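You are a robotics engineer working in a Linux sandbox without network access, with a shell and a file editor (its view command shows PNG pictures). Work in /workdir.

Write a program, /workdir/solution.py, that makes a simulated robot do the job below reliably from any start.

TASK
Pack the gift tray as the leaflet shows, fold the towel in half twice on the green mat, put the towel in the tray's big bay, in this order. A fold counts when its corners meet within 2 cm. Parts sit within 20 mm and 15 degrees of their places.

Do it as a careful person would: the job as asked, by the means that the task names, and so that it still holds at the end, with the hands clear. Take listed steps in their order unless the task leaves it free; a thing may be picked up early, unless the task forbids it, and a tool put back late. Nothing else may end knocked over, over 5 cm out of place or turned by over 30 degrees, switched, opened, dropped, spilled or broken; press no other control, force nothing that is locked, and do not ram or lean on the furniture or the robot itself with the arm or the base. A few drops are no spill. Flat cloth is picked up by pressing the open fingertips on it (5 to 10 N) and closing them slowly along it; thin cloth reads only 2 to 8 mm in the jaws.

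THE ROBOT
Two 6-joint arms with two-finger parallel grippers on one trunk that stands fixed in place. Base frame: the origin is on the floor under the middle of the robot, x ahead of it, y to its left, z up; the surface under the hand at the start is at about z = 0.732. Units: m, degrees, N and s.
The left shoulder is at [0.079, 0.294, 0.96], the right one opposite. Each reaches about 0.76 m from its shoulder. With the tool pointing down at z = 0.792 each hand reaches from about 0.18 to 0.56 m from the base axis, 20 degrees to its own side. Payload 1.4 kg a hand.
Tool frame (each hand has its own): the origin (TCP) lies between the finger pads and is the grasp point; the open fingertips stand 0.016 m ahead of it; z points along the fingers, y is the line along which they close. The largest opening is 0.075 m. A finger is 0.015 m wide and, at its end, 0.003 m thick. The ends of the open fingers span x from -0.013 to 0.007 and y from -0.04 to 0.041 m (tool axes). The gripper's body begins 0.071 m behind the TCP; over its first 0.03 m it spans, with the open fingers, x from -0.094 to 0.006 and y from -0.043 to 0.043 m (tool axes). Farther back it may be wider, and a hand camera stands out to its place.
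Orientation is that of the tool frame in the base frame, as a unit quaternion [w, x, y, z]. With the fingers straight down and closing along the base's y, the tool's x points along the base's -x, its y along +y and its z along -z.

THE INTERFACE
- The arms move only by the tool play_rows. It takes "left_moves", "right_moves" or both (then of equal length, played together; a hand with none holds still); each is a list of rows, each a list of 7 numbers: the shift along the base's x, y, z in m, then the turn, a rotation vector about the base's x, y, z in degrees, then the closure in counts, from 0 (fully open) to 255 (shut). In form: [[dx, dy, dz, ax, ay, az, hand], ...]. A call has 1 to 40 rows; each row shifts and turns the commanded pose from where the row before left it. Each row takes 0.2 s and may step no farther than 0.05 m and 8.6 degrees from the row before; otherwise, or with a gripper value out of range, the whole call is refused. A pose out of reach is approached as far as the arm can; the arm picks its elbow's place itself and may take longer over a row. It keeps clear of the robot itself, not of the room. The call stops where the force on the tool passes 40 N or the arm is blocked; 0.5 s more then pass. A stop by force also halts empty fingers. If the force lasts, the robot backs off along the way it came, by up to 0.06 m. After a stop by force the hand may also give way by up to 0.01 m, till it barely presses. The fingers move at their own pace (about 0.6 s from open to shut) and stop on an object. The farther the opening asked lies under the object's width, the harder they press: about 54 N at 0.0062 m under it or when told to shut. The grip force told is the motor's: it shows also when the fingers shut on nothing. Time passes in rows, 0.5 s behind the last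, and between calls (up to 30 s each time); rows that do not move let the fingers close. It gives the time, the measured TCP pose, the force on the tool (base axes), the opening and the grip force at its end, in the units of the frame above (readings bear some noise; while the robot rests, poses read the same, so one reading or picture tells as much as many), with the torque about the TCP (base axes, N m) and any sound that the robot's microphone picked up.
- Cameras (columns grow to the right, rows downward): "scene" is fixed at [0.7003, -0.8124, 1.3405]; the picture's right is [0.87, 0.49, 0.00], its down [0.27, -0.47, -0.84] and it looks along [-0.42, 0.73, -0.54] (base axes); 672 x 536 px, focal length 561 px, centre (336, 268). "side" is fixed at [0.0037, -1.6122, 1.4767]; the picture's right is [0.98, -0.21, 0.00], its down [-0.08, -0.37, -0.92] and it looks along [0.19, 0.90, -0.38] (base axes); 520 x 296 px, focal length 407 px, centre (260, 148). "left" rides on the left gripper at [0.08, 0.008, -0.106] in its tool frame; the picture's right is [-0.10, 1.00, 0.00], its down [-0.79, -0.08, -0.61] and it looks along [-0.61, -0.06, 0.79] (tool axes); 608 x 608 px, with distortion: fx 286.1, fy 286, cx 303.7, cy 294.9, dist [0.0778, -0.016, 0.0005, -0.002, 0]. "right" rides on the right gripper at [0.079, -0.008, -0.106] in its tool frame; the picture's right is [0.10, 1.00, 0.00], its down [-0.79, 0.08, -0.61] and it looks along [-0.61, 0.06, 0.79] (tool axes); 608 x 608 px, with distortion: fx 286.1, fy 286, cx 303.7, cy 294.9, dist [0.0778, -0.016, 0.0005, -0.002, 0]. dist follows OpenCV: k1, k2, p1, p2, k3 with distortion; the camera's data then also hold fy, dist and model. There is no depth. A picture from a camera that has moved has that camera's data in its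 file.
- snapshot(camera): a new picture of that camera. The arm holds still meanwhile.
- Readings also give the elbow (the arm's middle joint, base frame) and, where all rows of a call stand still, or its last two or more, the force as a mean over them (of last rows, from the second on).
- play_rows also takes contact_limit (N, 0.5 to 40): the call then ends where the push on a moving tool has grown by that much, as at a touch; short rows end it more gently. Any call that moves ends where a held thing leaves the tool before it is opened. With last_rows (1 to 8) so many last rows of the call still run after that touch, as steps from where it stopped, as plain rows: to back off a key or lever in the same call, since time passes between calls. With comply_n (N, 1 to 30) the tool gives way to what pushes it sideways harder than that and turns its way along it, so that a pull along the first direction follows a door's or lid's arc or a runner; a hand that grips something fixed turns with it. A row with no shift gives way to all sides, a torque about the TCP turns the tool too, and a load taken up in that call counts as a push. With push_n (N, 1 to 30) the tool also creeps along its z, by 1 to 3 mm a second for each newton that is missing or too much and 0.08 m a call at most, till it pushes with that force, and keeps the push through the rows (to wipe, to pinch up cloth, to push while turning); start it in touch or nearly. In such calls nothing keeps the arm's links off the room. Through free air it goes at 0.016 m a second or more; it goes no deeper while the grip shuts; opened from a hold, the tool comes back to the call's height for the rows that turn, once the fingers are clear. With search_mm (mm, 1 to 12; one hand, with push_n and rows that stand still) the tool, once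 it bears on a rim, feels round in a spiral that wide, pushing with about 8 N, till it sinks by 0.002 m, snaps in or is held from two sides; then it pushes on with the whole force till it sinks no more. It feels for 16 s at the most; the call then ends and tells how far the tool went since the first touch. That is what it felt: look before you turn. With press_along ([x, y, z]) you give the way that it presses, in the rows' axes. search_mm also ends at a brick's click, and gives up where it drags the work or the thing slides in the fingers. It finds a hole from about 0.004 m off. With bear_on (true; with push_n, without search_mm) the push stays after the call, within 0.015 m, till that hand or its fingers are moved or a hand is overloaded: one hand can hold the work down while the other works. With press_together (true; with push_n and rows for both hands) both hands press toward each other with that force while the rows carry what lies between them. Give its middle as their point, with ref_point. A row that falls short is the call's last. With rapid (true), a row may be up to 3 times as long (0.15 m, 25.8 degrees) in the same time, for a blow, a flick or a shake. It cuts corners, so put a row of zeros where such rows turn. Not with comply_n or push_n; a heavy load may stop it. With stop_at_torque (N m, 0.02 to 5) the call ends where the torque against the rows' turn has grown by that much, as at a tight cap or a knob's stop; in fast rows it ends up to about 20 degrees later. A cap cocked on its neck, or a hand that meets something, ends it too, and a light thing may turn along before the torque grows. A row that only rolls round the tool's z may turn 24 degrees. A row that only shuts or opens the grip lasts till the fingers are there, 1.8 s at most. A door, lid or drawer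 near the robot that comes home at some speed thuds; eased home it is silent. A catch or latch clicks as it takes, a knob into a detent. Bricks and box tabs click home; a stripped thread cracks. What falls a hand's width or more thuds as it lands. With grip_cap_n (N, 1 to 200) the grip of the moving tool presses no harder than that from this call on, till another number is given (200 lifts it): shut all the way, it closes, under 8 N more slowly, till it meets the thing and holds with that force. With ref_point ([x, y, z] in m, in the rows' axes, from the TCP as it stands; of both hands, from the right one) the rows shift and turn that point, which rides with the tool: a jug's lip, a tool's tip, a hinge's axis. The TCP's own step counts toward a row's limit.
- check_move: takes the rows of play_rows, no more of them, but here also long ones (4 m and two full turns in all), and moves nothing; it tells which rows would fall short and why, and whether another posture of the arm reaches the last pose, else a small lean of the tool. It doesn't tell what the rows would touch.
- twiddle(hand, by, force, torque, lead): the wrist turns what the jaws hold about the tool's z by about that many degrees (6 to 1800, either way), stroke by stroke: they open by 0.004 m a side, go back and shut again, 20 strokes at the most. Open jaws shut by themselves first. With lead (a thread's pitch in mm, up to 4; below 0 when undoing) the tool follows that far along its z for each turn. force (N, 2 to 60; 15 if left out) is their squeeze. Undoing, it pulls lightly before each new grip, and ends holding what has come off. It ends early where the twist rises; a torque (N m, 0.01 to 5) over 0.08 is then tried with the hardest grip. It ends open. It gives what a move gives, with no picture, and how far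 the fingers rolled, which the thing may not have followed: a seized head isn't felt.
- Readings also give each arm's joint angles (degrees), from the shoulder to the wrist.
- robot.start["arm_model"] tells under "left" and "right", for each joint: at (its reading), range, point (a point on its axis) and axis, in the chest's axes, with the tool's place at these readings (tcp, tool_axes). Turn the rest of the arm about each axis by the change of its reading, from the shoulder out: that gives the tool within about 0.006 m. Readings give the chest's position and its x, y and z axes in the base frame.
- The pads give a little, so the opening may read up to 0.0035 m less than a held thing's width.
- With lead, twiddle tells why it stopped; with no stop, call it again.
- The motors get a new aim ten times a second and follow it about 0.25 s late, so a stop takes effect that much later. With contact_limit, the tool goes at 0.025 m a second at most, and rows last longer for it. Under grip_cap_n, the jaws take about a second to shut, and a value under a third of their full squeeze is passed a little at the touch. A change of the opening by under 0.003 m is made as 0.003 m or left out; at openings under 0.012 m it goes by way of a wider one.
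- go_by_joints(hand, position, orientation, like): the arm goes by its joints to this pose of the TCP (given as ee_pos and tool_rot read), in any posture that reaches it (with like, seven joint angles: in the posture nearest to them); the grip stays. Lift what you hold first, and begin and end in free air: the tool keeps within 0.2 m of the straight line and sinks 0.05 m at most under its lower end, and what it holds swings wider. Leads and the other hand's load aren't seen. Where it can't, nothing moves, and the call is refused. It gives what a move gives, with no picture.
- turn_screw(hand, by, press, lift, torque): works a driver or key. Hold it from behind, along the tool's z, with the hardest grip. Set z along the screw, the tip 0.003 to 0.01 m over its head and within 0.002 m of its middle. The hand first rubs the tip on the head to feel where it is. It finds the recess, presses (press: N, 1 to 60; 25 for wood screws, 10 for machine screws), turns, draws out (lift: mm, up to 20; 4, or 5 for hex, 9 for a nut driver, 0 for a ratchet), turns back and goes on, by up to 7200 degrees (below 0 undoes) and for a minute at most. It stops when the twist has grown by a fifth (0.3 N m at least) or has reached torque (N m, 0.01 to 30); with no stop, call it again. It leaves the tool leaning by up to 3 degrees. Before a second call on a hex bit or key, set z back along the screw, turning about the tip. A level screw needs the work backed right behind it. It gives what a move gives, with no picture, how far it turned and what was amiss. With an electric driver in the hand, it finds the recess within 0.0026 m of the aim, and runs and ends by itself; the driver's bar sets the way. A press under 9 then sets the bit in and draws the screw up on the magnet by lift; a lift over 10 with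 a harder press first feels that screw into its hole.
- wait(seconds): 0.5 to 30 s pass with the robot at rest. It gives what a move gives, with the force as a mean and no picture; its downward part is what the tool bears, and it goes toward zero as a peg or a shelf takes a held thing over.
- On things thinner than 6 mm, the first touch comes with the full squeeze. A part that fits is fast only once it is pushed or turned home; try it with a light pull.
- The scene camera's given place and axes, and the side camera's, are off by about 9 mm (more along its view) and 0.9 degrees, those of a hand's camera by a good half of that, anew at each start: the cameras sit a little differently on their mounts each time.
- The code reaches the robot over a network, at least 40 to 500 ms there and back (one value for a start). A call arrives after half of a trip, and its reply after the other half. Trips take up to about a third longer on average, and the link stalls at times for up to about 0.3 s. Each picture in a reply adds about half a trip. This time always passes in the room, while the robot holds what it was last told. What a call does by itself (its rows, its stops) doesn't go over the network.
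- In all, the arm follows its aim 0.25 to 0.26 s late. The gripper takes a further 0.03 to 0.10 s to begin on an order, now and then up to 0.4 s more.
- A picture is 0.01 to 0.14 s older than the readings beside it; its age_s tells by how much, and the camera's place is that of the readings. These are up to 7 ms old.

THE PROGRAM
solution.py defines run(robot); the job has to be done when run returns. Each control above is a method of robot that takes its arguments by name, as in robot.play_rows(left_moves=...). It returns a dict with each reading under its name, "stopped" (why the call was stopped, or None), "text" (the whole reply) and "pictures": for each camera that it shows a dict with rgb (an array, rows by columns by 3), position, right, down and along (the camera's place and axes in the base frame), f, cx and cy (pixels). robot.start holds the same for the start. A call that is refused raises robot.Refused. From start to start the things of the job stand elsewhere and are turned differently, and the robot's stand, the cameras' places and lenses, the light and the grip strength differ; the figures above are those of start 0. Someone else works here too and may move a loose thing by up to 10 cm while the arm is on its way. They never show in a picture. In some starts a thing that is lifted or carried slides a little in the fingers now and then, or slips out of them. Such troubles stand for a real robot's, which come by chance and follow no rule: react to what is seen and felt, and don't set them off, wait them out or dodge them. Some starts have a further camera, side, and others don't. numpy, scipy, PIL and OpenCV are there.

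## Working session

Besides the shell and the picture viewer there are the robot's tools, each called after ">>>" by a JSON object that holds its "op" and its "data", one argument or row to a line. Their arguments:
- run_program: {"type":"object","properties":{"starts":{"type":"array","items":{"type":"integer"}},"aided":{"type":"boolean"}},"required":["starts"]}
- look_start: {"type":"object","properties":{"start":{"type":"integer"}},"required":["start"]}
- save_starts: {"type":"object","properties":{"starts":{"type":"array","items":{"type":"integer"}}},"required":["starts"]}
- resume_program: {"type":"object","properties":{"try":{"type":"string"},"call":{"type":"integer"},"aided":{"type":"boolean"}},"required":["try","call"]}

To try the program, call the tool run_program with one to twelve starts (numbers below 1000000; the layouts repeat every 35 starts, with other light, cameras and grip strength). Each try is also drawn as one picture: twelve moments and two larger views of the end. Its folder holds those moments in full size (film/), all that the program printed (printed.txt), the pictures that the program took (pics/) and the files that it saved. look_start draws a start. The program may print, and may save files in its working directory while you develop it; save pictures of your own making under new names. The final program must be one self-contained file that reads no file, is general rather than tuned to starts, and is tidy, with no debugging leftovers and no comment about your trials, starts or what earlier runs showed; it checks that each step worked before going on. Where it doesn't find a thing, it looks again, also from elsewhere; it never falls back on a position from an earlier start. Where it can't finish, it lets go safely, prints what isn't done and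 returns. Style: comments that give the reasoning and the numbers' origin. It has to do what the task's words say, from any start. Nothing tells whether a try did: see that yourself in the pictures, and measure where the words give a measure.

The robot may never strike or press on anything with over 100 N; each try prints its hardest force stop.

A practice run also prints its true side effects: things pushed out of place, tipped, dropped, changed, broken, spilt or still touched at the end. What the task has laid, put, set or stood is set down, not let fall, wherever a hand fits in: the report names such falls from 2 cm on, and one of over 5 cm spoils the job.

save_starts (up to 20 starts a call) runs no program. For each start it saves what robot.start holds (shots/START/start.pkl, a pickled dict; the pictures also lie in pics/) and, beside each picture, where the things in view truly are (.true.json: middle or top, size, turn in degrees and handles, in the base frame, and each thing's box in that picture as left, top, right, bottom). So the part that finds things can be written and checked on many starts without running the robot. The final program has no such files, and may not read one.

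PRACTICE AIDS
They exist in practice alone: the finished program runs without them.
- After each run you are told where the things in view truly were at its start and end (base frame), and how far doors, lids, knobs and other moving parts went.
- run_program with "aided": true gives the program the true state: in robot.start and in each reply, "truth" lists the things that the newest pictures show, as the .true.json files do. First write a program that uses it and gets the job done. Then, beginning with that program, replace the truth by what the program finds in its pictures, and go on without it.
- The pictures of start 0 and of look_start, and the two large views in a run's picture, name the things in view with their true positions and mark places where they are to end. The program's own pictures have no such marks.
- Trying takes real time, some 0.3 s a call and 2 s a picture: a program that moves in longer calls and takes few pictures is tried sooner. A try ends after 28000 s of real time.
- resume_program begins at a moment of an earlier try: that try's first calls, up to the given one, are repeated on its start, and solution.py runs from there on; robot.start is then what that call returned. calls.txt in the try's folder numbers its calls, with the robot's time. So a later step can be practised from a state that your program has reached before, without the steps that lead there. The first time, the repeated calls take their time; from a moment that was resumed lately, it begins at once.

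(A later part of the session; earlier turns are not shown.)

```bash
cd /workdir; cat src/a_geom.py src/c_parts.py
```

```text
"""Pack the bath-set gift tray, fold the towel twice and lay it in the tray's big bay.

The readings put a hand up to some degrees off, so the program first calibrates both arms and
their cameras on the mat and the tray, and then plans in true coordinates (m, degrees).
"""
import collections
import contextlib
import copy
import functools
import itertools
import math

import cv2
import numpy as np
from scipy import ndimage, spatial

HANDS = ("left", "right")
UP = np.array([0.0, 0.0, 1.0])

# Sizes of the things of the job. Heights are above the floor.
TABLE_Z = 0.730
MAT_Z = 0.732
MAT_HALF = np.array([0.160, 0.210])
TRAY_HALF = np.array([0.135, 0.185])
TRAY_TOP_Z = 0.766
TRAY_FLOOR_Z = 0.735


class Trouble(Exception):
    """A step of the job could not be done."""


# ---------------------------------------------------------------------------------------------
# Poses and kinematics
# ---------------------------------------------------------------------------------------------

def rotation(vector):
    return cv2.Rodrigues(np.radians(np.asarray(vector, float)))[0]


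def rotation_vector(matrix):
    return np.degrees(cv2.Rodrigues(np.ascontiguousarray(matrix))[0].ravel())


def rot_x(angle):
    c, s = math.cos(math.radians(angle)), math.sin(math.radians(angle))
    return np.array([[1, 0, 0], [0, c, -s], [0, s, c]])


def rot_y(angle):
    c, s = math.cos(math.radians(angle)), math.sin(math.radians(angle))
    return np.array([[c, 0, s], [0, 1, 0], [-s, 0, c]])


def rot_z(angle):
    c, s = math.cos(math.radians(angle)), math.sin(math.radians(angle))
    return np.array([[c, -s, 0], [s, c, 0], [0, 0, 1]])


def wrap(angle, period=360.0):
    return (angle + period / 2) % period - period / 2


def unit(vector):
    return vector / np.maximum(np.linalg.norm(vector, axis=-1, keepdims=True), 1e-12)


def pose(position, axes=None):
    result = np.eye(4)
    result[:3, 3] = position
    if axes is not None:
        result[:3, :3] = axes
    return result


def flat_pose(x, y, z, yaw):
    return pose((x, y, z), rot_z(yaw))


def yaw_of(frame):
    return math.degrees(math.atan2(frame[1, 0], frame[0, 0]))


def inverse(frame):
    return pose(-frame[:3, :3].T @ frame[:3, 3], frame[:3, :3].T)


def carry(frame, points):
    """Points given in a frame, in that frame's parent."""
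    return np.asarray(points, float) @ frame[:3, :3].T + frame[:3, 3]


def shifted(frame, shift):
    return pose(frame[:3, 3] + shift, frame[:3, :3])


def blend(a, b, share):
    turn = rotation(share * rotation_vector(b[:3, :3] @ a[:3, :3].T))
    return pose(a[:3, 3] + share * (b[:3, 3] - a[:3, 3]), turn @ a[:3, :3])


def gap(a, b):
    """Distance and angle between two poses."""
    return (np.linalg.norm(b[:3, 3] - a[:3, 3]),
            np.linalg.norm(rotation_vector(b[:3, :3] @ a[:3, :3].T)))


def box_corners(low, high):
    return np.array(list(itertools.product(*zip(low, high))), float)


def box_surface(low, high, spacing):
    """Points on the faces of a box."""
    lines = [np.linspace(a, b, 2 + int((b - a) / spacing)) for a, b in zip(low, high)]
    points = np.stack(np.meshgrid(*lines, indexing="ij"), -1).reshape(-1, 3)
    return points[(np.isclose(points, low) | np.isclose(points, high)).any(1)]


def tool_axes(heading, tilt, bank=0.0):
    """Fingers down, the camera looking towards `heading`, the fingers tilted that way by `tilt`.

    Without bank the closing line stays level, so both fingertips are equally high.
    """
    return rot_z(heading) @ rot_y(-tilt) @ rot_x(bank) @ np.diag([-1.0, 1.0, -1.0])


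def tip_pose(point, heading, tilt, bank=0.0):
    """The tool's pose with the middle between its fingertips' lower edges at this point."""
    axes = tool_axes(heading, tilt, bank)
    return pose(point - axes @ (np.clip(tilt, -3, 3) * 0.001, 0, FINGERTIP_Z), axes)


# Link lengths and joint ranges as arm_model gives them (its locked third joint is left out).
SHOULDER_OFFSET, UPPER_ARM, FOREARM, WRIST_LINK = 0.020, 0.2640, 0.2522, 0.0740
FOREARM_BEND = 13.75
TCP_FROM_WRIST = np.array([0.0437, 0.0, 0.1663])
JOINT_RANGE = np.array([[-148, 173], [-88, 118], [2, 175], [-88, 88], [2, 178], [-118, 118]], float)
MIRROR = {"left": -1.0, "right": 1.0}
ARM_BASE = {"left": np.array([0.06, 0.30, 0.96]), "right": np.array([0.06, -0.30, 0.96])}


def arm_chain(hand, joints):
    """The tool's pose, a point on each joint's axis, and each joint's axis."""
    side = MIRROR[hand]
    plane = rot_z(side * joints[0])
    shoulder = ARM_BASE[hand] + plane[:, 0] * SHOULDER_OFFSET
    elbow = shoulder + plane @ rot_y(joints[1])[:, 2] * UPPER_ARM
    pitch = elbow + plane @ rot_y(joints[1] + joints[2] - FOREARM_BEND)[:, 2] * FOREARM
    link = plane @ rot_y(joints[1] + joints[2] + joints[3])
    wrist = pitch + link[:, 2] * WRIST_LINK
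    axes = link @ rot_x(side * (joints[4] - 90)) @ rot_z(side * joints[5])
    across = plane[:, 1]
    return (pose(wrist + axes @ TCP_FROM_WRIST, axes),
            np.array([ARM_BASE[hand], shoulder, elbow, pitch, wrist, wrist]),
            np.array([side * UP, across, across, across, side * link[:, 0], side * axes[:, 2]]))


def solve_arm(hand, tools):
    """The joint angles (elbow up) for one tool pose or an array of them; NaN where too far away."""
    side = MIRROR[hand]
    x, y, z = np.moveaxis(tools[..., :3, 3] - tools[..., :3, :3] @ TCP_FROM_WRIST - ARM_BASE[hand], -1, 0)
    bearing = np.arctan2(y, x)
    # The tool's axes as seen in the arm's own upright plane.
    c, s = np.cos(bearing)[..., None], np.sin(bearing)[..., None]
    ahead = c * tools[..., 0, :3] + s * tools[..., 1, :3]
    aside = c * tools[..., 1, :3] - s * tools[..., 0, :3]
    pitch = np.arctan2(ahead[..., 2], tools[..., 2, 2]) % (2 * np.pi)
    swing = -np.arcsin(np.clip(aside[..., 2], -1, 1))
    roll = np.arctan2(aside[..., 0], aside[..., 1])
    out = np.hypot(x, y) - SHOULDER_OFFSET - WRIST_LINK * np.sin(pitch)
    up = z - WRIST_LINK * np.cos(pitch)
    cosine = (out ** 2 + up ** 2 - UPPER_ARM ** 2 - FOREARM ** 2) / (2 * UPPER_ARM * FOREARM)
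    bend = np.arccos(np.where(np.abs(cosine) <= 1, cosine, np.nan))
    shoulder = np.arctan2(out, up) - np.arctan2(FOREARM * np.sin(bend), UPPER_ARM + FOREARM * cosine)
    elbow = bend + math.radians(FOREARM_BEND)
    return np.degrees(np.stack([side * bearing, shoulder, elbow, pitch - shoulder - elbow,
                                np.pi / 2 + side * swing, side * roll], -1))


def joint_room(joints):
    """Degrees to the nearest joint limit.

    An elbow within 16 degrees of straight counts as one: there the arm swings and misreads forces.
    """
    room = np.minimum(joints - JOINT_RANGE[:, 0], JOINT_RANGE[:, 1] - joints).min(-1)
    return np.nan_to_num(np.minimum(room, joints[..., 2] - FOREARM_BEND - 16), nan=-180.0)


def gravity_torques(tool, points, axes):
    """Rough torque of the arm's own weight about each joint (N m), from masses of a light arm."""
    masses = np.array([1.2, 0.5, 0.6, 0.4, 0.4, 0.7])
    places = np.array([(points[1] + points[2]) / 2, points[2], (points[2] + points[3]) / 2,
                       points[3], points[4], points[4] + tool[:3, :3] @ (0.01, 0.0, 0.07)])
    beyond = np.arange(6) >= np.array([0, 0, 2, 4, 5, 5])[:, None]
    lever = (beyond * masses) @ places - (beyond @ masses)[:, None] * points
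    return 9.81 * (lever[:, 0] * axes[:, 1] - lever[:, 1] * axes[:, 0])


# One finger, seen from the side and from the camera (tool axes, stereo from two openings):
# for each z, the x of its flaring far edge and its thickness. Its near edge is straight.
FINGER_NEAR_X = 0.0055
FINGERTIP_Z = 0.016
FINGER_Z = np.array([16, 10, 2, -4, -9, -14, -20, -26, -34, -42, -49, -55, -60]) * 1e-3
FINGER_FAR_X = np.array([-6, -10.5, -18.5, -24, -28.5, -33.5, -38, -44, -53, -64, -77, -90, -92]) * 1e-3
FINGER_THICKNESS = np.array([3.2, 3.9, 5.3, 6.4, 7.3, 8.6, 10.3, 12.8, 16.3, 19.0, 21.8, 23.6, 24]) * 1e-3
FINGER_PAD = 0.001      # the visible inner face lies this far behind the opening that is read
OPEN = 0.075


def finger_points(opening, side):
    """Corners of one finger's cross-sections: (section, corner, xyz), outer corners first."""
    inner = np.full_like(FINGER_Z, side * (opening / 2 + FINGER_PAD))
    outer = side * (opening / 2 + FINGER_THICKNESS)
    near = np.full_like(FINGER_Z, FINGER_NEAR_X)
    return np.stack([np.c_[near, outer, FINGER_Z], np.c_[FINGER_FAR_X, outer, FINGER_Z],
                     np.c_[FINGER_FAR_X, inner, FINGER_Z], np.c_[near, inner, FINGER_Z]], axis=1)


# ---------------------------------------------------------------------------------------------
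# The parts: shapes (mm), grips, and their places as the leaflet shows them
# ---------------------------------------------------------------------------------------------

def rounded_box(half_x, half_y, low, high, radius):
    directions = unit(np.array([d for d in itertools.product((0, 1), repeat=3) if any(d)], float))
    corner = np.array([half_x, half_y, (high - low) / 2]) - radius + radius * directions
    return np.vstack([corner * signs for signs in itertools.product((-1, 1), repeat=3)]) + (
        0, 0, (low + high) / 2)


def turned_shape(*profile):
    """A body of revolution from (radius, height) pairs."""
    angles = np.radians(np.arange(0, 360, 15))
    return np.vstack([np.c_[r * np.cos(angles), r * np.sin(angles), np.full(len(angles), z)]
                      for r, z in profile])


# The right slide, toe towards +x, measured from its silhouettes. The sole: x, its right and left
# edge, its bottom and top.
SOLE = np.array([(-94.5, -7, 7, 2, 26), (-91, -17.5, 18, 1, 26), (-84, -24, 24, 0, 25),
                 (-72, -28.5, 28.5, 0, 23), (-55, -29, 29, 0, 21.5), (-35, -29, 28.5, 0, 21),
                 (-15, -32, 30.5, 0, 21), (10, -35.5, 35, 0, 21), (33, -37, 38, 0, 21),
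                 (55, -36, 38, 0, 22.5), (70, -32, 35, 0.5, 24), (82, -26, 30, 2.5, 26),
                 (90, -17, 22.5, 4, 27.5), (94.5, -3.5, 11.5, 4.5, 28.5)])
# Its side: share of its height, and how far it is drawn in there.
SOLE_SIDE = np.array([(0, 4), (0.2, 1.5), (0.5, 0), (0.8, 0.5), (1, 4)])
# The strap's rear and front arch: x and y of the right foot, of the left foot, x and z of the top.
STRAP = np.array([(-14, -30, -11, 31, -12, 61), (54, -32, 51, 37, 42, 41)])


def slide_pieces(side):
    pieces = []
    for rows in (SOLE[:6], SOLE[5:8], SOLE[7:]):       # the waist is hollow, each stretch convex
        pieces.append(np.array([(x * (1 - inset / 94.5), y, low + share * (high - low))
                                for x, right, left, low, high in rows for share, inset in SOLE_SIDE
                                for y in (right + inset * (left - right) / 56,
                                          left - inset * (left - right) / 56)]))
    across = (1 - np.cos(np.radians(np.arange(0, 181, 15)))) / 2
    rise = np.sin(np.radians(np.arange(0, 181, 15)))
    arches = []
    for x0, y0, x1, y1, top_x, top_z in STRAP:
        xs = x0 + (x1 - x0) * across
        arches.append(np.c_[xs + (top_x - (x0 + x1) / 2) * rise, y0 + (y1 - y0) * across,
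                            20 + (top_z - 20) * rise ** 0.8])
    return [("foam", piece * (1, side, 1)) for piece in pieces + [np.vstack(arches)]]


PINCH = np.array([0.0, 0.0, 0.010])       # 6 to 8 mm from the fingertip, whichever way it is tilted
WIDEST_GRIP = 0.069
# A hand that cannot stand square to a part takes it askew; the closing jaws then turn the part.
SKEWS, SKEW_COST = (0, -12, 12, -24, 24), 0.5
TILTS = 120      # the grips of one pinch, 3 degrees apart


class Part:
    """A thing to be packed: convex pieces of one colour each, listed from the bottom up.

    A pinch is (x, y, z, heading of the hand, skew, cost). `turns` are the turns about the vertical
    that leave the part looking as the leaflet shows it, `topples` the ways it may fall over.
    `place` is its x and y in the tray, how far along y from there it is best let down, and how
    far along y it is then pushed to leave room for the next part.
    """

    def __init__(self, name, pieces, pinches, turns, topples, place):
        self.name, self.turns, self.topples = name, turns, topples
        self.pieces = [(colour, corners * 1e-3) for colour, corners in pieces]
        self.corners = np.vstack([corners for _, corners in self.pieces])
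        self.middle = (self.corners.min(0) + self.corners.max(0)) / 2
        self.radius = np.linalg.norm(self.corners - self.middle, axis=1).max()
        self.colours = list(dict.fromkeys(colour for colour, _ in pieces))
        self.soft = "foam" in self.colours
        self.place, self.aim = np.array([place[:2], (place[0], place[1] + place[2])]) * 1e-3
        self.nudge = place[3] * 1e-3
        self.faces = [spatial.ConvexHull(corners).equations for _, corners in self.pieces]
        cloud = box_surface(self.corners.min(0), self.corners.max(0), 0.012)
        self.surface = np.unique(self.corners[spatial.cKDTree(self.corners).query(cloud)[1]], axis=0)
        # A grip is the tool's pose in the part's frame: a pinch, with the hand turned by any
        # angle about the line along which it closes.
        tilts = np.array([pose(-axes @ PINCH, axes) for axes in (tool_axes(0, 3 * k) for k in range(TILTS))])
        self.grips = np.vstack([flat_pose(x * 1e-3, y * 1e-3, z * 1e-3, heading + skew) @ tilts
                                for x, y, z, heading, skew, _ in pinches])
        self.grip_costs = np.repeat([cost + abs(skew) * SKEW_COST for *_, skew, cost in pinches], TILTS)
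        # For each grip, the one that it ends as once the jaws have turned the part square.
        square = [pinches.index((*pinch[:4], 0, pinch[5])) for pinch in pinches]
        self.holds = (np.array(square)[:, None] * TILTS + np.arange(TILTS)).ravel()
        self.pose = None         # None while it is not known where the part lies
        self.hint = None         # then, about where it was last
        self.false_alarms = 0    # how often it was missed in a picture and found in its old place

    def solids(self, frame=None):
        return [carry(self.pose if frame is None else frame, corners) for _, corners in self.pieces]

    def lose(self):
        self.pose, self.hint = None, carry(self.pose, self.middle)

    def is_near(self, frame, distance, angle):
        """Whether the part lies as in this frame, or turned so that it looks the same."""
        gaps = [gap(self.pose, frame @ flat_pose(0, 0, 0, turn - self.turns[0])) for turn in self.turns]
        return any(d < distance and a < angle for d, a in gaps)

    @functools.lru_cache(maxsize=None)
    def width(self, grip):
        """The opening at which the pads meet the part; infinite if more than the pads would."""
        tool = self.grips[grip]
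        body, pads = carry(tool, GRIPPER_POINTS), carry(tool, hand_points(0.0)[len(GRIPPER_POINTS):] * (1, 0, 1))
        extent = 0.0
        for faces in self.faces:
            if (body @ faces[:, :3].T + faces[:, 3]).max(1).min() < 0.002:
                return math.inf
            # Where the lines through the pads, along which they close, enter and leave the piece.
            slopes = faces[:, :3] @ tool[:3, 1] + 1e-9
            cuts = -(pads @ faces[:, :3].T + faces[:, 3]) / slopes
            low, high = cuts[:, slopes < 0].max(1), cuts[:, slopes > 0].min(1)
            extent = max(extent, np.max(np.maximum(-low, high), where=low < high, initial=0.0))
        return 2 * extent if 2 * extent <= WIDEST_GRIP else math.inf


def box_pinches(half_x, half_y, heights):
    """Across the length or the width, at the middle or, to reach further, nearer one end."""
    pinches = []
    for heading, along in ((0, half_x), (90, half_y), (180, half_x), (270, half_y)):
        for share, (z, cost), skew in itertools.product((0, 0.35, 0.65), heights, SKEWS):
            x, y, _ = rot_z(heading) @ (-share * along, 0, 0)
            pinches.append((x, y, z, heading, skew, cost + 5 * share))
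    return pinches


def make_parts():
    """The parts in the leaflet's order. The tray's x points from the slides' heels to their toes."""
    # A slide is held by its sole, as near the strap (and its centre of weight) as the hand fits.
    waist = [(x, 0, 14, heading, 0, abs(x + 26) / 12)
             for x in (-10, -18, -26, -36, -48, -60, -72) for heading in (0, 180)]
    waist += [(x, 0, 16, heading, skew, x / 10) for x in (74, 80) for heading in (0, 180) for skew in SKEWS]
    soap = [("soap", rounded_box(30, 21, 0, 26, 5)), ("label", rounded_box(29, 11.5, 25.6, 26, 0))]
    brush = [("red", rounded_box(29.5, 16.5, 0, 10.5, 4.5)), ("bristles", rounded_box(26.5, 14.5, 10, 24, 0))]
    bottle = [("yellow", turned_shape((13.5, 0), (15.3, 1.5), (15.3, 50), (10, 58.5))),
              ("cap", turned_shape((10, 58.5), (10, 72)))]
    round_body = [(0, 0, z, heading, 0, cost) for z, cost in ((45, 0), (30, 1))
                  for heading in range(0, 360, 15)]
    slide_topples, box_topples = [rot_x(90), rot_x(-90), rot_x(180)], [rot_x(90), rot_y(90), rot_x(180)]
    return [Part("left slide", slide_pieces(-1), waist, [0], slide_topples, (-30, -52, 2, 0)),
            Part("right slide", slide_pieces(1), waist, [0], slide_topples, (-30, -138, 4, 0)),
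            Part("soap", soap, box_pinches(30, 21, ((14, 0), (20, 0.5))), [90, 270], box_topples, (102, -41, -2, 0)),
            Part("brush", brush, box_pinches(30, 17, ((11, 0),)), [90, 270], box_topples, (102, -108, -6, 7)),
            Part("bottle", bottle, round_body, range(0, 360, 15), [rot_y(90)], (102, -161, 4, 0))]
```

```bash
cd /workdir; cat src/j_pack.py
```

```text
# ---------------------------------------------------------------------------------------------
# Packing the parts
# ---------------------------------------------------------------------------------------------

FOAM_SQUEEZED = 0.54      # the full grip squeezes a foam slide to this share of its width


class Slip(Exception):
    """The part has left the jaws."""


class Move:
    """One part taken up and set down by one hand, with a look before every step."""

    def __init__(self, scene, part, plan):
        self.scene, self.arms, self.part, self.plan, self.hand = scene, scene.arms, part, plan, plan.hand
        self.hold, self.width = part.grips[part.holds[plan.grip]], part.width(part.holds[plan.grip])
        self.squeezed = self.width * (FOAM_SQUEEZED if part.soft else 1.0)
        self.held = inverse(self.hold)          # the part's pose in the tool frame
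        self.goal = inverse(self.arms.calibration.tray) @ plan.goal      # it moves with the tray

    def approach(self):
        """Bring the open jaws around the part, if it still lies as planned; tells whether they are."""
        arms, scene, hand, part = self.arms, self.scene, self.hand, self.part
        planned, grip = part.pose, part.grips[self.plan.grip]
        heights = (max(HOVER, SAFE_Z - (planned @ grip)[2, 3]), HOVER)
        tool = next(tool for tool in (arms.above(hand, planned @ grip, h) for h in heights) if tool is not None)
        scene.go(hand, arms.reach(hand, [tool])[0], self.plan.opening)
        for height in (HOVER / 2, 0.0):
            if not scene.recheck(part, scene.look(hand)) or not part.is_near(planned, 0.008, 6):
                return False
            tool = arms.above(hand, part.pose @ grip, height)
            if tool is None:
                return False
            if not arms.arrive(hand, tool):      # the fingers have landed on something
                self.give_up_grip()
                return False
        return True

    def close(self):
        """Shut the jaws; tells whether they hold the part."""
        arms, hand, part = self.arms, self.hand, self.part
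        # The jaws centre the part and turn it square; the rest of the hand's miss stays.
        miss = inverse(arms.tool(hand)) @ part.pose @ part.grips[self.plan.grip]
        self.held = pose(miss[:3, 3] * (1, 0, 1), rot_y(rotation_vector(miss[:3, :3])[1])) @ self.held
        if not part.soft:
            arms.grip([hand], self.width - 0.002, rows=3)      # slowly, so as not to knock it
        for _ in range(3):
            if not arms.grip([hand], 0.0, rows=2):
                break
        if -0.008 < arms.opening[hand] - self.squeezed < 0.015:
            return True
        arms.grip([hand], self.plan.opening, rows=3)
        self.give_up_grip()
        return False

    def give_up_grip(self):
        """Have the part looked at afresh, and prefer other pinches from now on."""
        if self.part.pose is not None:
            self.part.lose()
        self.part.grip_costs.reshape(-1, TILTS)[self.plan.grip // TILTS] += 3

    def check(self, result=None):
        """Pass on the result of a move, unless the jaws have shut on nothing."""
        if self.arms.opening[self.hand] < self.squeezed / 2:
            raise Slip()
        return result

    def has_slid(self):
        """See how the part sits in the jaws. Under 5 mm and 7 degrees, the eyes are as likely to err."""
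        squeeze = self.arms.opening[self.hand] / self.width if self.part.soft else 1.0
        match = self.scene.in_jaws(self.part, self.held, squeeze, self.scene.look(self.hand))
        if match.quality < 0.45:
            return False
        distance, angle = gap(inverse(self.held), inverse(match.pose))
        if distance < 0.005 and angle < 7:
            self.held = blend(self.held, match.pose, 0.3)
            return False
        self.held, self.hold = match.pose, inverse(match.pose)
        return True

    def carry(self):
        """Take the lifted part to above its goal, or the next best one; tells whether it got there."""
        arms, hand, tray = self.arms, self.hand, self.arms.calibration.tray
        planner = Planner(self.scene, self.part)
        start = shifted(arms.tool(hand), -CARRY_LIFTS[0] * UP)
        choices = [((tray @ self.goal)[None], 0.0), planner.relays([self.goal[:3, :3]])]
        if self.scene.in_tray(tray @ self.goal):
            choices.insert(1, planner.places())
        for (goals, costs), spare in itertools.product(choices, (0.0, 0.005)):
            goals = goals + spare * (pose(UP) - np.eye(4))       # the fingertips may now reach lower
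            costs = costs + planner.strain(hand, goals, self.hold[None], room=0.5)[:, 0]
            way = planner.way(hand, start, self.hold, self.width, goals, costs)
            if way:
                row, path = way
                self.goal = inverse(tray) @ goals[row]
                return not (self.check(arms.move({hand: [arms.calibration.true_tool(hand, path[0])]}, pace=0.3))
                            or self.check(arms.follow({hand: path}, pace=0.5)))
        return False

    def lower(self):
        """Set the part down on its goal; tells whether it got all the way down."""
        arms, hand, tray = self.arms, self.hand, self.arms.calibration.tray
        goal, in_tray = tray @ self.goal @ inverse(self.held), self.scene.in_tray(tray @ self.goal)
        for height in (arms.tool(hand)[2, 3] - goal[2, 3], 0.008, 0.0):
            tool = arms.above(hand, goal, height)
            if tool is None:
                return False
            if not self.check(arms.arrive(hand, tool, strokes=2)):
                return height < 0.01 and not in_tray      # on the towel there is nothing else to meet
        if in_tray and self.part.nudge:
            self.check(arms.arrive(hand, shifted(goal, self.part.nudge * tray[:3, 1]), strokes=2))
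        return True

    def deliver(self):
        """Carry the part and set it down, making new plans as it slides or meets something."""
        self.check(self.arms.rise(self.hand, CARRY_LIFTS[0], pace=0.25))
        self.has_slid()
        for _ in range(4):
            if self.carry():
                if self.has_slid():
                    continue
                if self.lower():
                    return True
            self.check(self.arms.rise(self.hand, CARRY_LIFTS[0], pace=0.25))
            self.has_slid()
        return False

    def put_down(self):
        """With no way to go, lower the part onto whatever is under it."""
        tool = self.arms.tool(self.hand)
        load = np.vstack([carry(self.held, self.part.surface), hand_points(OPEN)])
        self.arms.rise(self.hand, -self.scene.space(without=self.part).headroom(carry(tool, load), 0.0), pace=0.2)

    def release(self, delivered):
        """Let go, and see whether the part stays as it was set down."""
        arms, scene, hand, part = self.arms, self.scene, self.hand, self.part
        if not delivered:
            self.put_down()
        position, axes = (arms.tool(hand) @ self.held)[:3, 3], (arms.calibration.tray @ self.goal)[:3, :3]
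        expected = part.pose = scene.rested(part, pose(position, axes))
        arms.grip([hand], min(self.width + RELEASE_SPARE + 0.002, OPEN), rows=2)
        arms.rise(hand, HOVER)
        view = scene.look(hand)
        if delivered:
            scene.recheck(part, view)
        if part.pose is not None:
            if not (delivered and part.is_near(expected, 0.009, 8)):
                part.lose()
            elif scene.in_tray(part.pose):
                scene.inspect(part, view)

    def run(self):
        try:
            if not (self.approach() and self.close()):
                return
        except Trouble:
            return self.give_up_grip()
        try:
            try:
                delivered = self.deliver()
            except Trouble:
                delivered = False
            self.release(delivered)
        except Slip:
            self.part.pose = self.arms.tool(self.hand) @ self.held
            self.part.lose()


def tug(scene, part, hand, tool, shift):
    """Move a part along the table with the shut fingertips: pressed on foam, or else from behind."""
    arms, planned = scene.arms, part.pose
    scene.go(hand, arms.reach(hand, [arms.above(hand, tool, HOVER)])[0], 0.0)
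    if scene.recheck(part, scene.look(hand)) and part.is_near(planned, 0.008, 6):
        tool = shifted(tool, (part.pose - planned)[:3, 3])
        if all(end is not None and arms.arrive(hand, end) for end in (arms.above(hand, tool, z) for z in (0.03, 0.002))):
            press = dict(push_n=4, press_along=[0, 0, -1]) if part.soft else {}
            arms.grip([hand], 0.0, rows=5, **press)
            arms.move({hand: [shifted(arms.tool(hand), shift)]}, pace=0.12, **press)
            part.pose = shifted(part.pose, shift)
        part.lose()


def clear_around(scene, part):
    """Move the nearest loose neighbour that can be taken onto the towel; tells whether one was."""
    loose = [other for other in scene.others(part) if not scene.is_packed(other)]
    for other in sorted(loose, key=lambda other: gap(other.pose, part.pose)[0]):
        planner = Planner(scene, other)
        plan = gap(other.pose, part.pose)[0] < 0.2 and planner.plan_either(*planner.relays())
        if plan:
            Move(scene, other, plan).run()
            return True
    return False


def pack(scene, part):
    """Bring one part to its place, in as many moves as that takes."""
    for _ in range(12):
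        for lost in scene.parts:
            if lost.pose is None:
                scene.search(lost)
        if scene.is_packed(part):
            return
        planner = Planner(scene, part)
        plan = planner.next_move()
        way = None if plan else planner.tug()
        if plan:
            Move(scene, part, plan).run()
        elif way:
            tug(scene, part, *way)
        elif not clear_around(scene, part):
            raise Trouble(f"no hand can take the {part.name}")
    raise Trouble(f"the {part.name} did not get to its place")
```

```bash
cd /workdir; cat src/d_space.py src/e_arms.py
```

```text
# ---------------------------------------------------------------------------------------------
# Free space
# ---------------------------------------------------------------------------------------------

# The gripper's body and its camera (tool axes), each with 3 mm to spare.
GRIPPER_POINTS = np.vstack([box_surface((-0.097, -0.046, -0.104), (0.009, 0.046, -0.055), 0.018),
                            box_surface((0.065, -0.026, -0.131), (0.105, 0.026, -0.093), 0.014)])
# The wrist's motors and the links are 34 mm in radius at most; balls of 44 mm stand in for them.
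LINK_BALL = 0.044 * unit(box_surface((-1, -1, -1), (1, 1, 1), 1.5))


@functools.lru_cache(maxsize=None)
def hand_points(opening):
    """Points on the fingers and the gripper, in the tool frame."""
    levels = np.arange(FINGERTIP_Z, -0.072, -0.003)
    points = [GRIPPER_POINTS]
    for side in (-1, 1):
        corners = finger_points(opening, side).reshape(len(FINGER_Z), -1)
        corners = np.array([np.interp(-levels, -FINGER_Z, column) for column in corners.T])
        corners = corners.T.reshape(-1, 4, 3)
        points += [corners.reshape(-1, 3), corners[::2, :2].mean(1), corners[::2, 2:].mean(1)]
    return np.vstack(points)


def link_points(hand, joints):
    """Points around the forearm and the wrist."""
    tool, points, axes = arm_chain(hand, joints)
    elbow, pitch, wrist = points[2:5]
    outward = -MIRROR[hand] * axes[4]       # the fifth joint's housing juts out this way
    centres = [elbow + (pitch - elbow) * share for share in (0, 0.25, 0.5, 0.75)]
    centres += [pitch + 0.012 * axes[3], pitch - 0.012 * axes[3], wrist,
                wrist + 0.04 * tool[:3, 2], wrist + 0.075 * outward]
    return (np.array(centres)[:, None] + LINK_BALL).reshape(-1, 3)


FINE_GRID = Grid((0.1, -0.8), (0.9, 0.75), 0.001)
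# The platform on which the arms stand, and their feet, as far as the robot keeps clear of them.
ROBOT_SOLIDS = [box_corners((0.0, -0.43, 0.79), (0.165, 0.43, 0.85)),
                box_corners((0.0, 0.24, 0.85), (0.135, 0.36, 1.0)),
                box_corners((0.0, -0.36, 0.85), (0.135, -0.24, 1.0))]
# The tray's floor, its four walls and its two dividers (mm, from the middle of its floor).
TRAY_SOLIDS = [box_corners(low, high) * 1e-3 for low, high in (
    ((-135, -185, -5), (135, 185, 0)),
    ((-135, -185, 0), (-130, 185, 31)), ((130, -185, 0), (135, 185, 31)),
    ((-135, -185, 0), (135, -180, 31)), ((-135, 180, 0), (135, 185, 31)),
    ((-135, -4.5, 0), (135, 0, 31)), ((70, -185, 0), (74, 0, 31)))]
# Another job's things, up to 62 mm high, lie from 5 cm to the right of the tray on.
NEIGHBOURS = box_corners((-0.2, -0.6, 0), (0.2, -0.235, 0.065))
TOWEL_HALF = np.array([0.131, 0.191])
TOWEL_Z = 0.7365


class Space:
    """The room as a map of heights, with convex solids standing in it."""

    def __init__(self, solids):
        self.heights = np.full(FINE_GRID.shape, TABLE_Z, np.float32)
        for corners in solids:
            low, high = FINE_GRID.index(corners.min(0)), FINE_GRID.index(corners.max(0))
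            window = np.s_[low[0]:high[0] + 1, low[1]:high[1] + 1]
            cells = FINE_GRID.points[window]
            covered = np.zeros(cells.shape[:2], np.uint8)
            fill_hull(covered, (corners[:, :2] - cells[0, 0])[:, ::-1] / FINE_GRID.cell, 1)
            faces = spatial.ConvexHull(corners).equations
            faces = faces[faces[:, 2] > 0.1]
            tops = (-(cells @ faces[:, :2].T + faces[:, 3]) / faces[:, 2]).min(-1)
            self.heights[window] = np.maximum(self.heights[window], covered * tops)
        self.widened = {}

    def headroom(self, points, margin):
        """How far the lowest of the points stays above whatever is within `margin` of it."""
        if margin not in self.widened:
            self.widened[margin] = cv2.dilate(self.heights, disc(round(margin / FINE_GRID.cell)))
        return (points[..., 2] - self.widened[margin][FINE_GRID.index(points)]).min()


# ---------------------------------------------------------------------------------------------
# Moving the arms
# ---------------------------------------------------------------------------------------------

ROW_SHIFT, ROW_TURN = 0.040, 7.0     # per row at full pace, safely under 0.05 m and 8.6 degrees
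STRETCHED_ELBOW = 50.0
TRAVEL_MARGIN = 0.010                # the hand trails its path by about this much at full pace


def joint_line(*corners):
    """Joint angles along straight lines between the corners, at most 2 degrees apart."""
    return np.vstack([np.linspace(a, b, 2 + int(np.abs(b - a).max() / 2))
                      for a, b in zip(corners, corners[1:])])


def pose_line(*corners):
    """Poses along straight lines between the corners, at most 8 mm and 3 degrees apart."""
    poses = [corners[0]]
    for a, b in zip(corners, corners[1:]):
        distance, angle = gap(a, b)
        count = 1 + int(max(distance / 0.008, angle / 3))
        poses += [blend(a, b, k / count) for k in range(1, count + 1)]
    return poses


class Arms:
    """Both arms, commanded in true coordinates.

    Every move is reckoned from where the readings put the arm, so errors of tracking never add up.
    """

    def __init__(self, robot):
        self.robot = robot
        self.calibration = Calibration()
        self.joints, self.opening, self.squeeze, self.force = {}, {}, {}, {}
        self.slack = {hand: np.zeros(6) for hand in HANDS}
        self.asked_opening = {hand: OPEN for hand in HANDS}
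        self.gains = {hand: np.ones(3) for hand in HANDS}      # each camera's white balance
        self.read(robot.start)

    def read(self, reply):
        for hand in HANDS:
            joints = np.delete(reply[hand + "_joint angles"], 2)
            moved = joints - self.joints.get(hand, joints)
            self.slack[hand] = np.where(abs(moved) > 0.25, -BACKLASH * np.sign(moved), self.slack[hand])
            self.joints[hand] = joints
            self.opening[hand] = reply[hand + "_gripper_width"]
            self.squeeze[hand] = reply[hand + "_grasp_force"]
            self.force[hand] = np.array(reply[hand + "_contact_force"])

    def tool(self, hand):
        return self.calibration.true_tool(hand, self.joints[hand], self.slack[hand])

    def reach(self, hand, tools, room=1.0):
        """The joint angles along a run of tool poses; None if the arm cannot follow it."""
        path = []
        for tool in tools:
            joints = self.calibration.joints_for(hand, tool)
            if joint_room(joints) < room or (path and np.abs(joints - path[-1]).max() > 60):
                return None
            path.append(joints)

    def above(self, hand, tool, height):
        """The pose that much higher, drawn in a little if the arm is at full stretch; else None."""
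        inward = unit((ARM_BASE[hand] - tool[:3, 3]) * (1, 1, 0))
        poses = (shifted(tool, height * UP + pull * inward) for pull in np.arange(0, 0.005 + abs(height) / 3, 0.003))
        return next((lifted for lifted in poses if self.reach(hand, [lifted]) is not None), None)

    def headroom(self, hand, joints, space, margin, opening, load=()):
        """How far the arm, and a load given in tool axes, stay above things within the margin."""
        tool = self.calibration.true_tool(hand, joints)
        links = carry(tool @ inverse(arm_chain(hand, joints)[0]), link_points(hand, joints))
        own = np.vstack([hand_points(round(opening, 3)), np.reshape(load, (-1, 3))])
        points = np.vstack([carry(tool, own), links])
        low, high = OTHER_ARM[hand]
        return -1.0 if ((points > low) & (points < high)).all(1).any() else space.headroom(points, margin)

    def is_free(self, hand, path, space, opening, load=()):
        """Whether a path keeps its distance, which may shrink within 6 degrees of its ends."""
        from_ends = np.minimum(np.abs(path - path[0]).max(1), np.abs(path - path[-1]).max(1))
        for k in np.argsort(np.arange(len(path)) % 5, kind="stable"):     # coarse first
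            margin = TRAVEL_MARGIN if from_ends[k] > 6 else 0.0
            if from_ends[k] > 1 and self.headroom(hand, path[k], space, margin, opening, load) < margin:
                return False
        return True

    def send(self, poses, openings, **options):
        """Play rows through the given poses (as the robot reads them); tells why it stopped."""
        rows = {}
        for hand, run in poses.items():
            closures = np.interp(openings[hand], (0, OPEN), (255, 0))
            rows[hand] = [[*map(float, b[:3, 3] - a[:3, 3]),
                           *map(float, rotation_vector(b[:3, :3] @ a[:3, :3].T)), round(closure)]
                          for a, b, closure in zip(run, run[1:], map(float, closures))]
            self.asked_opening[hand] = openings[hand][-1]
        for first in range(0, max(map(len, rows.values())), 40):
            reply = self.robot.play_rows(
                **{hand + "_moves": rows[hand][first:first + 40] for hand in rows}, **options)
            self.read(reply)
            if reply["stopped"]:
                return reply["stopped"]
        return None

    def follow(self, paths, pace=1.0, opening=None, **options):
        """Follow joint paths of equal length, starting and ending gently."""
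        paths = {hand: np.vstack([self.joints[hand], path]) for hand, path in paths.items()}
        steps = []
        for hand, path in paths.items():
            poses = [arm_chain(hand, joints)[0] for joints in path]
            gaps = np.array([gap(a, b) for a, b in zip(poses, poses[1:])])
            steps.append((gaps / (ROW_SHIFT, ROW_TURN)).max(1) / pace + 1e-9)
        progress = np.r_[0, np.max(steps, axis=0).cumsum()]
        # A row at the end lets the arm come to rest; stretched out, it swings for a second more.
        stretched = min(path[-1, 2] for path in paths.values()) < STRETCHED_ELBOW
        rows = np.r_[0, 0.5, np.ones(int(progress[-1])), 0.5, np.zeros(6 if stretched else 1)].cumsum()
        rows *= progress[-1] / rows[-1]
        poses, openings = {}, {}
        for hand, path in paths.items():
            joints = np.array([np.interp(rows, progress, column) for column in path.T]).T
            poses[hand] = [arm_chain(hand, row)[0] for row in joints]
            openings[hand] = [self.asked_opening[hand] if opening is None else opening] * (len(rows) - 1)
        return self.send(poses, openings, **options)

    def move(self, runs, pace=0.5, **options):
        """Take each tool in a straight line through its poses; tells why it stopped."""
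        count = max(len(pose_line(self.tool(hand), run[0])) for hand, run in runs.items())
        paths = {}
        for hand, run in runs.items():
            lead_in = [blend(self.tool(hand), run[0], k / count) for k in range(1, count)]
            paths[hand] = self.reach(hand, lead_in + list(run), room=-3.0)
            if paths[hand] is None:
                raise Trouble(f"the {hand} arm cannot reach where it should go")
        return self.follow(paths, pace, **options)

    def arrive(self, hand, goal, strokes=3):
        """Go slowly to a pose near things; tells whether nothing kept the tool from getting there.

        Friction leaves a stroke up to 5 mm short, so more strokes follow; none if it is 12 mm short.
        """
        for _ in range(strokes):
            distance, angle = gap(self.tool(hand), goal)
            if distance < 0.0018 and angle < 1.5:
                break
            if self.move({hand: [goal]}, pace=0.2) or gap(self.tool(hand), goal)[0] > 0.012:
                return False
        return self.tool(hand)[2, 3] - goal[2, 3] < 0.006

    def rise(self, hand, height, pace=0.3):
        """Lift or lower the hand, as far as it can be; tells why it stopped."""
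        tools = [self.above(hand, self.tool(hand), step) for step in np.linspace(0, height, 7)[1:]]
        tools = [tool for tool in tools if tool is not None]
        return self.move({hand: tools}, pace) if tools else None

    def grip(self, hands, opening, rows=1, **options):
        """Change the opening over a number of rows while the hands stand still."""
        return self.send({hand: [np.eye(4)] * (rows + 1) for hand in hands},
                         {hand: np.linspace(self.asked_opening[hand], opening, rows + 1)[1:]
                          for hand in hands}, **options)

    def route(self, hand, goal, space, opening):
        """A free joint path to the goal: straight if possible, else with the arm drawn up and aside."""
        start = self.joints[hand]

        def aside(joints, up, out=0, swing=0):
            joints = joints + up * np.array([0, -1, 0.3, 0.4, 0, 0]) + (swing, out, -out, 0, 0, 0)
            return np.clip(joints, JOINT_RANGE[:, 0] + 2, JOINT_RANGE[:, 1] - 2)

        steps = sorted(itertools.product((8, 16, 0, 28), (0, 12, 24, -12), (0, 8, 20, -10)), key=np.linalg.norm)
        detours = [[aside((start + goal) / 2, up)] for up in (0, 8, 16)]
        detours += [[aside(start, *step), aside(goal, *step)] for step in steps]
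        detours += [[aside(start, *step), PARKED[hand], aside(goal, *step)] for step in steps]
        paths = (joint_line(start, *detour, goal) for detour in detours)
        return next((path for path in paths if self.is_free(hand, path, space, opening)), None)

    def travel(self, hand, goal, space, opening=OPEN):
        """Take the empty hand through free air to these joint angles."""
        if np.abs(goal - self.joints[hand]).max() < 1 and abs(opening - self.opening[hand]) < 0.004:
            return
        for _ in range(2):
            path = self.route(hand, goal, space, max(opening, self.opening[hand]))
            if path is None:
                raise Trouble(f"the {hand} arm finds no free way")
            stopped = self.follow({hand: path}, opening=opening)
            if not stopped and gap(self.tool(hand), self.calibration.true_tool(hand, goal))[0] < 0.02:
                return
        raise Trouble(f"the {hand} arm was stopped on its way")

    def picture(self, hand):
        view = View(self.robot.snapshot(camera=hand)["pictures"][hand], hand, self.joints[hand],
                    self.slack[hand], self.opening[hand])
        return self.prepare(view)

    def prepare(self, view):
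        view.classify(self.gains[view.hand])
        view.mask_hand(self.calibration.mount(view.hand))
        self.calibration.locate(view)
        return view


def posture(hand, x, y, z, heading, tilt, bank):
    return solve_arm(hand, pose((x, y, z), tool_axes(heading, tilt, bank)))


# Out of the other arm's way and high above everything, in front of the own shoulder.
PARKED = {"left": posture("left", 0.29, 0.31, 0.97, 0, 5, 0),
          "right": posture("right", 0.28, -0.42, 0.97, -25, 5, 0)}


def parking_box(hand):
    """The corners of a box around the parked hand and its wrist, with 2 cm to spare."""
    points = np.vstack([carry(arm_chain(hand, PARKED[hand])[0], hand_points(OPEN)), link_points(hand, PARKED[hand])])
    return points.min(0) - 0.02, points.max(0) + 0.02


OTHER_ARM = {"left": parking_box("right"), "right": parking_box("left")}

# Where the arms look from before anything is known (x, y, z, heading, tilt, bank): high and near
# the robot. Together these views cover the table and turn every joint both ways.
SURVEY = {"left": [(0.42, 0.30, 1.02, 25, 25, 0), (0.44, 0.20, 1.00, -10, 25, 0),
                   (0.48, 0.29, 0.93, -35, 15, -10), (0.45, 0.06, 0.86, -65, 25, -20),
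                   (0.23, 0.03, 0.87, -10, 15, -10), (0.34, 0.20, 1.00, -45, 40, 5),
                   (0.23, 0.23, 0.87, 5, -25, -20), (0.30, 0.26, 0.97, 30, 0, 0)],
          "right": [(0.42, -0.15, 1.00, 10, 25, 0), (0.46, 0.00, 0.98, 95, 35, 0),
                    (0.32, -0.21, 0.92, 95, 10, -30), (0.34, -0.33, 0.87, 70, 30, 15),
                    (0.42, -0.54, 0.90, 35, 15, 0), (0.40, -0.42, 1.00, -15, 20, 0),
                    (0.30, -0.24, 0.88, -65, -5, 30)]}
```

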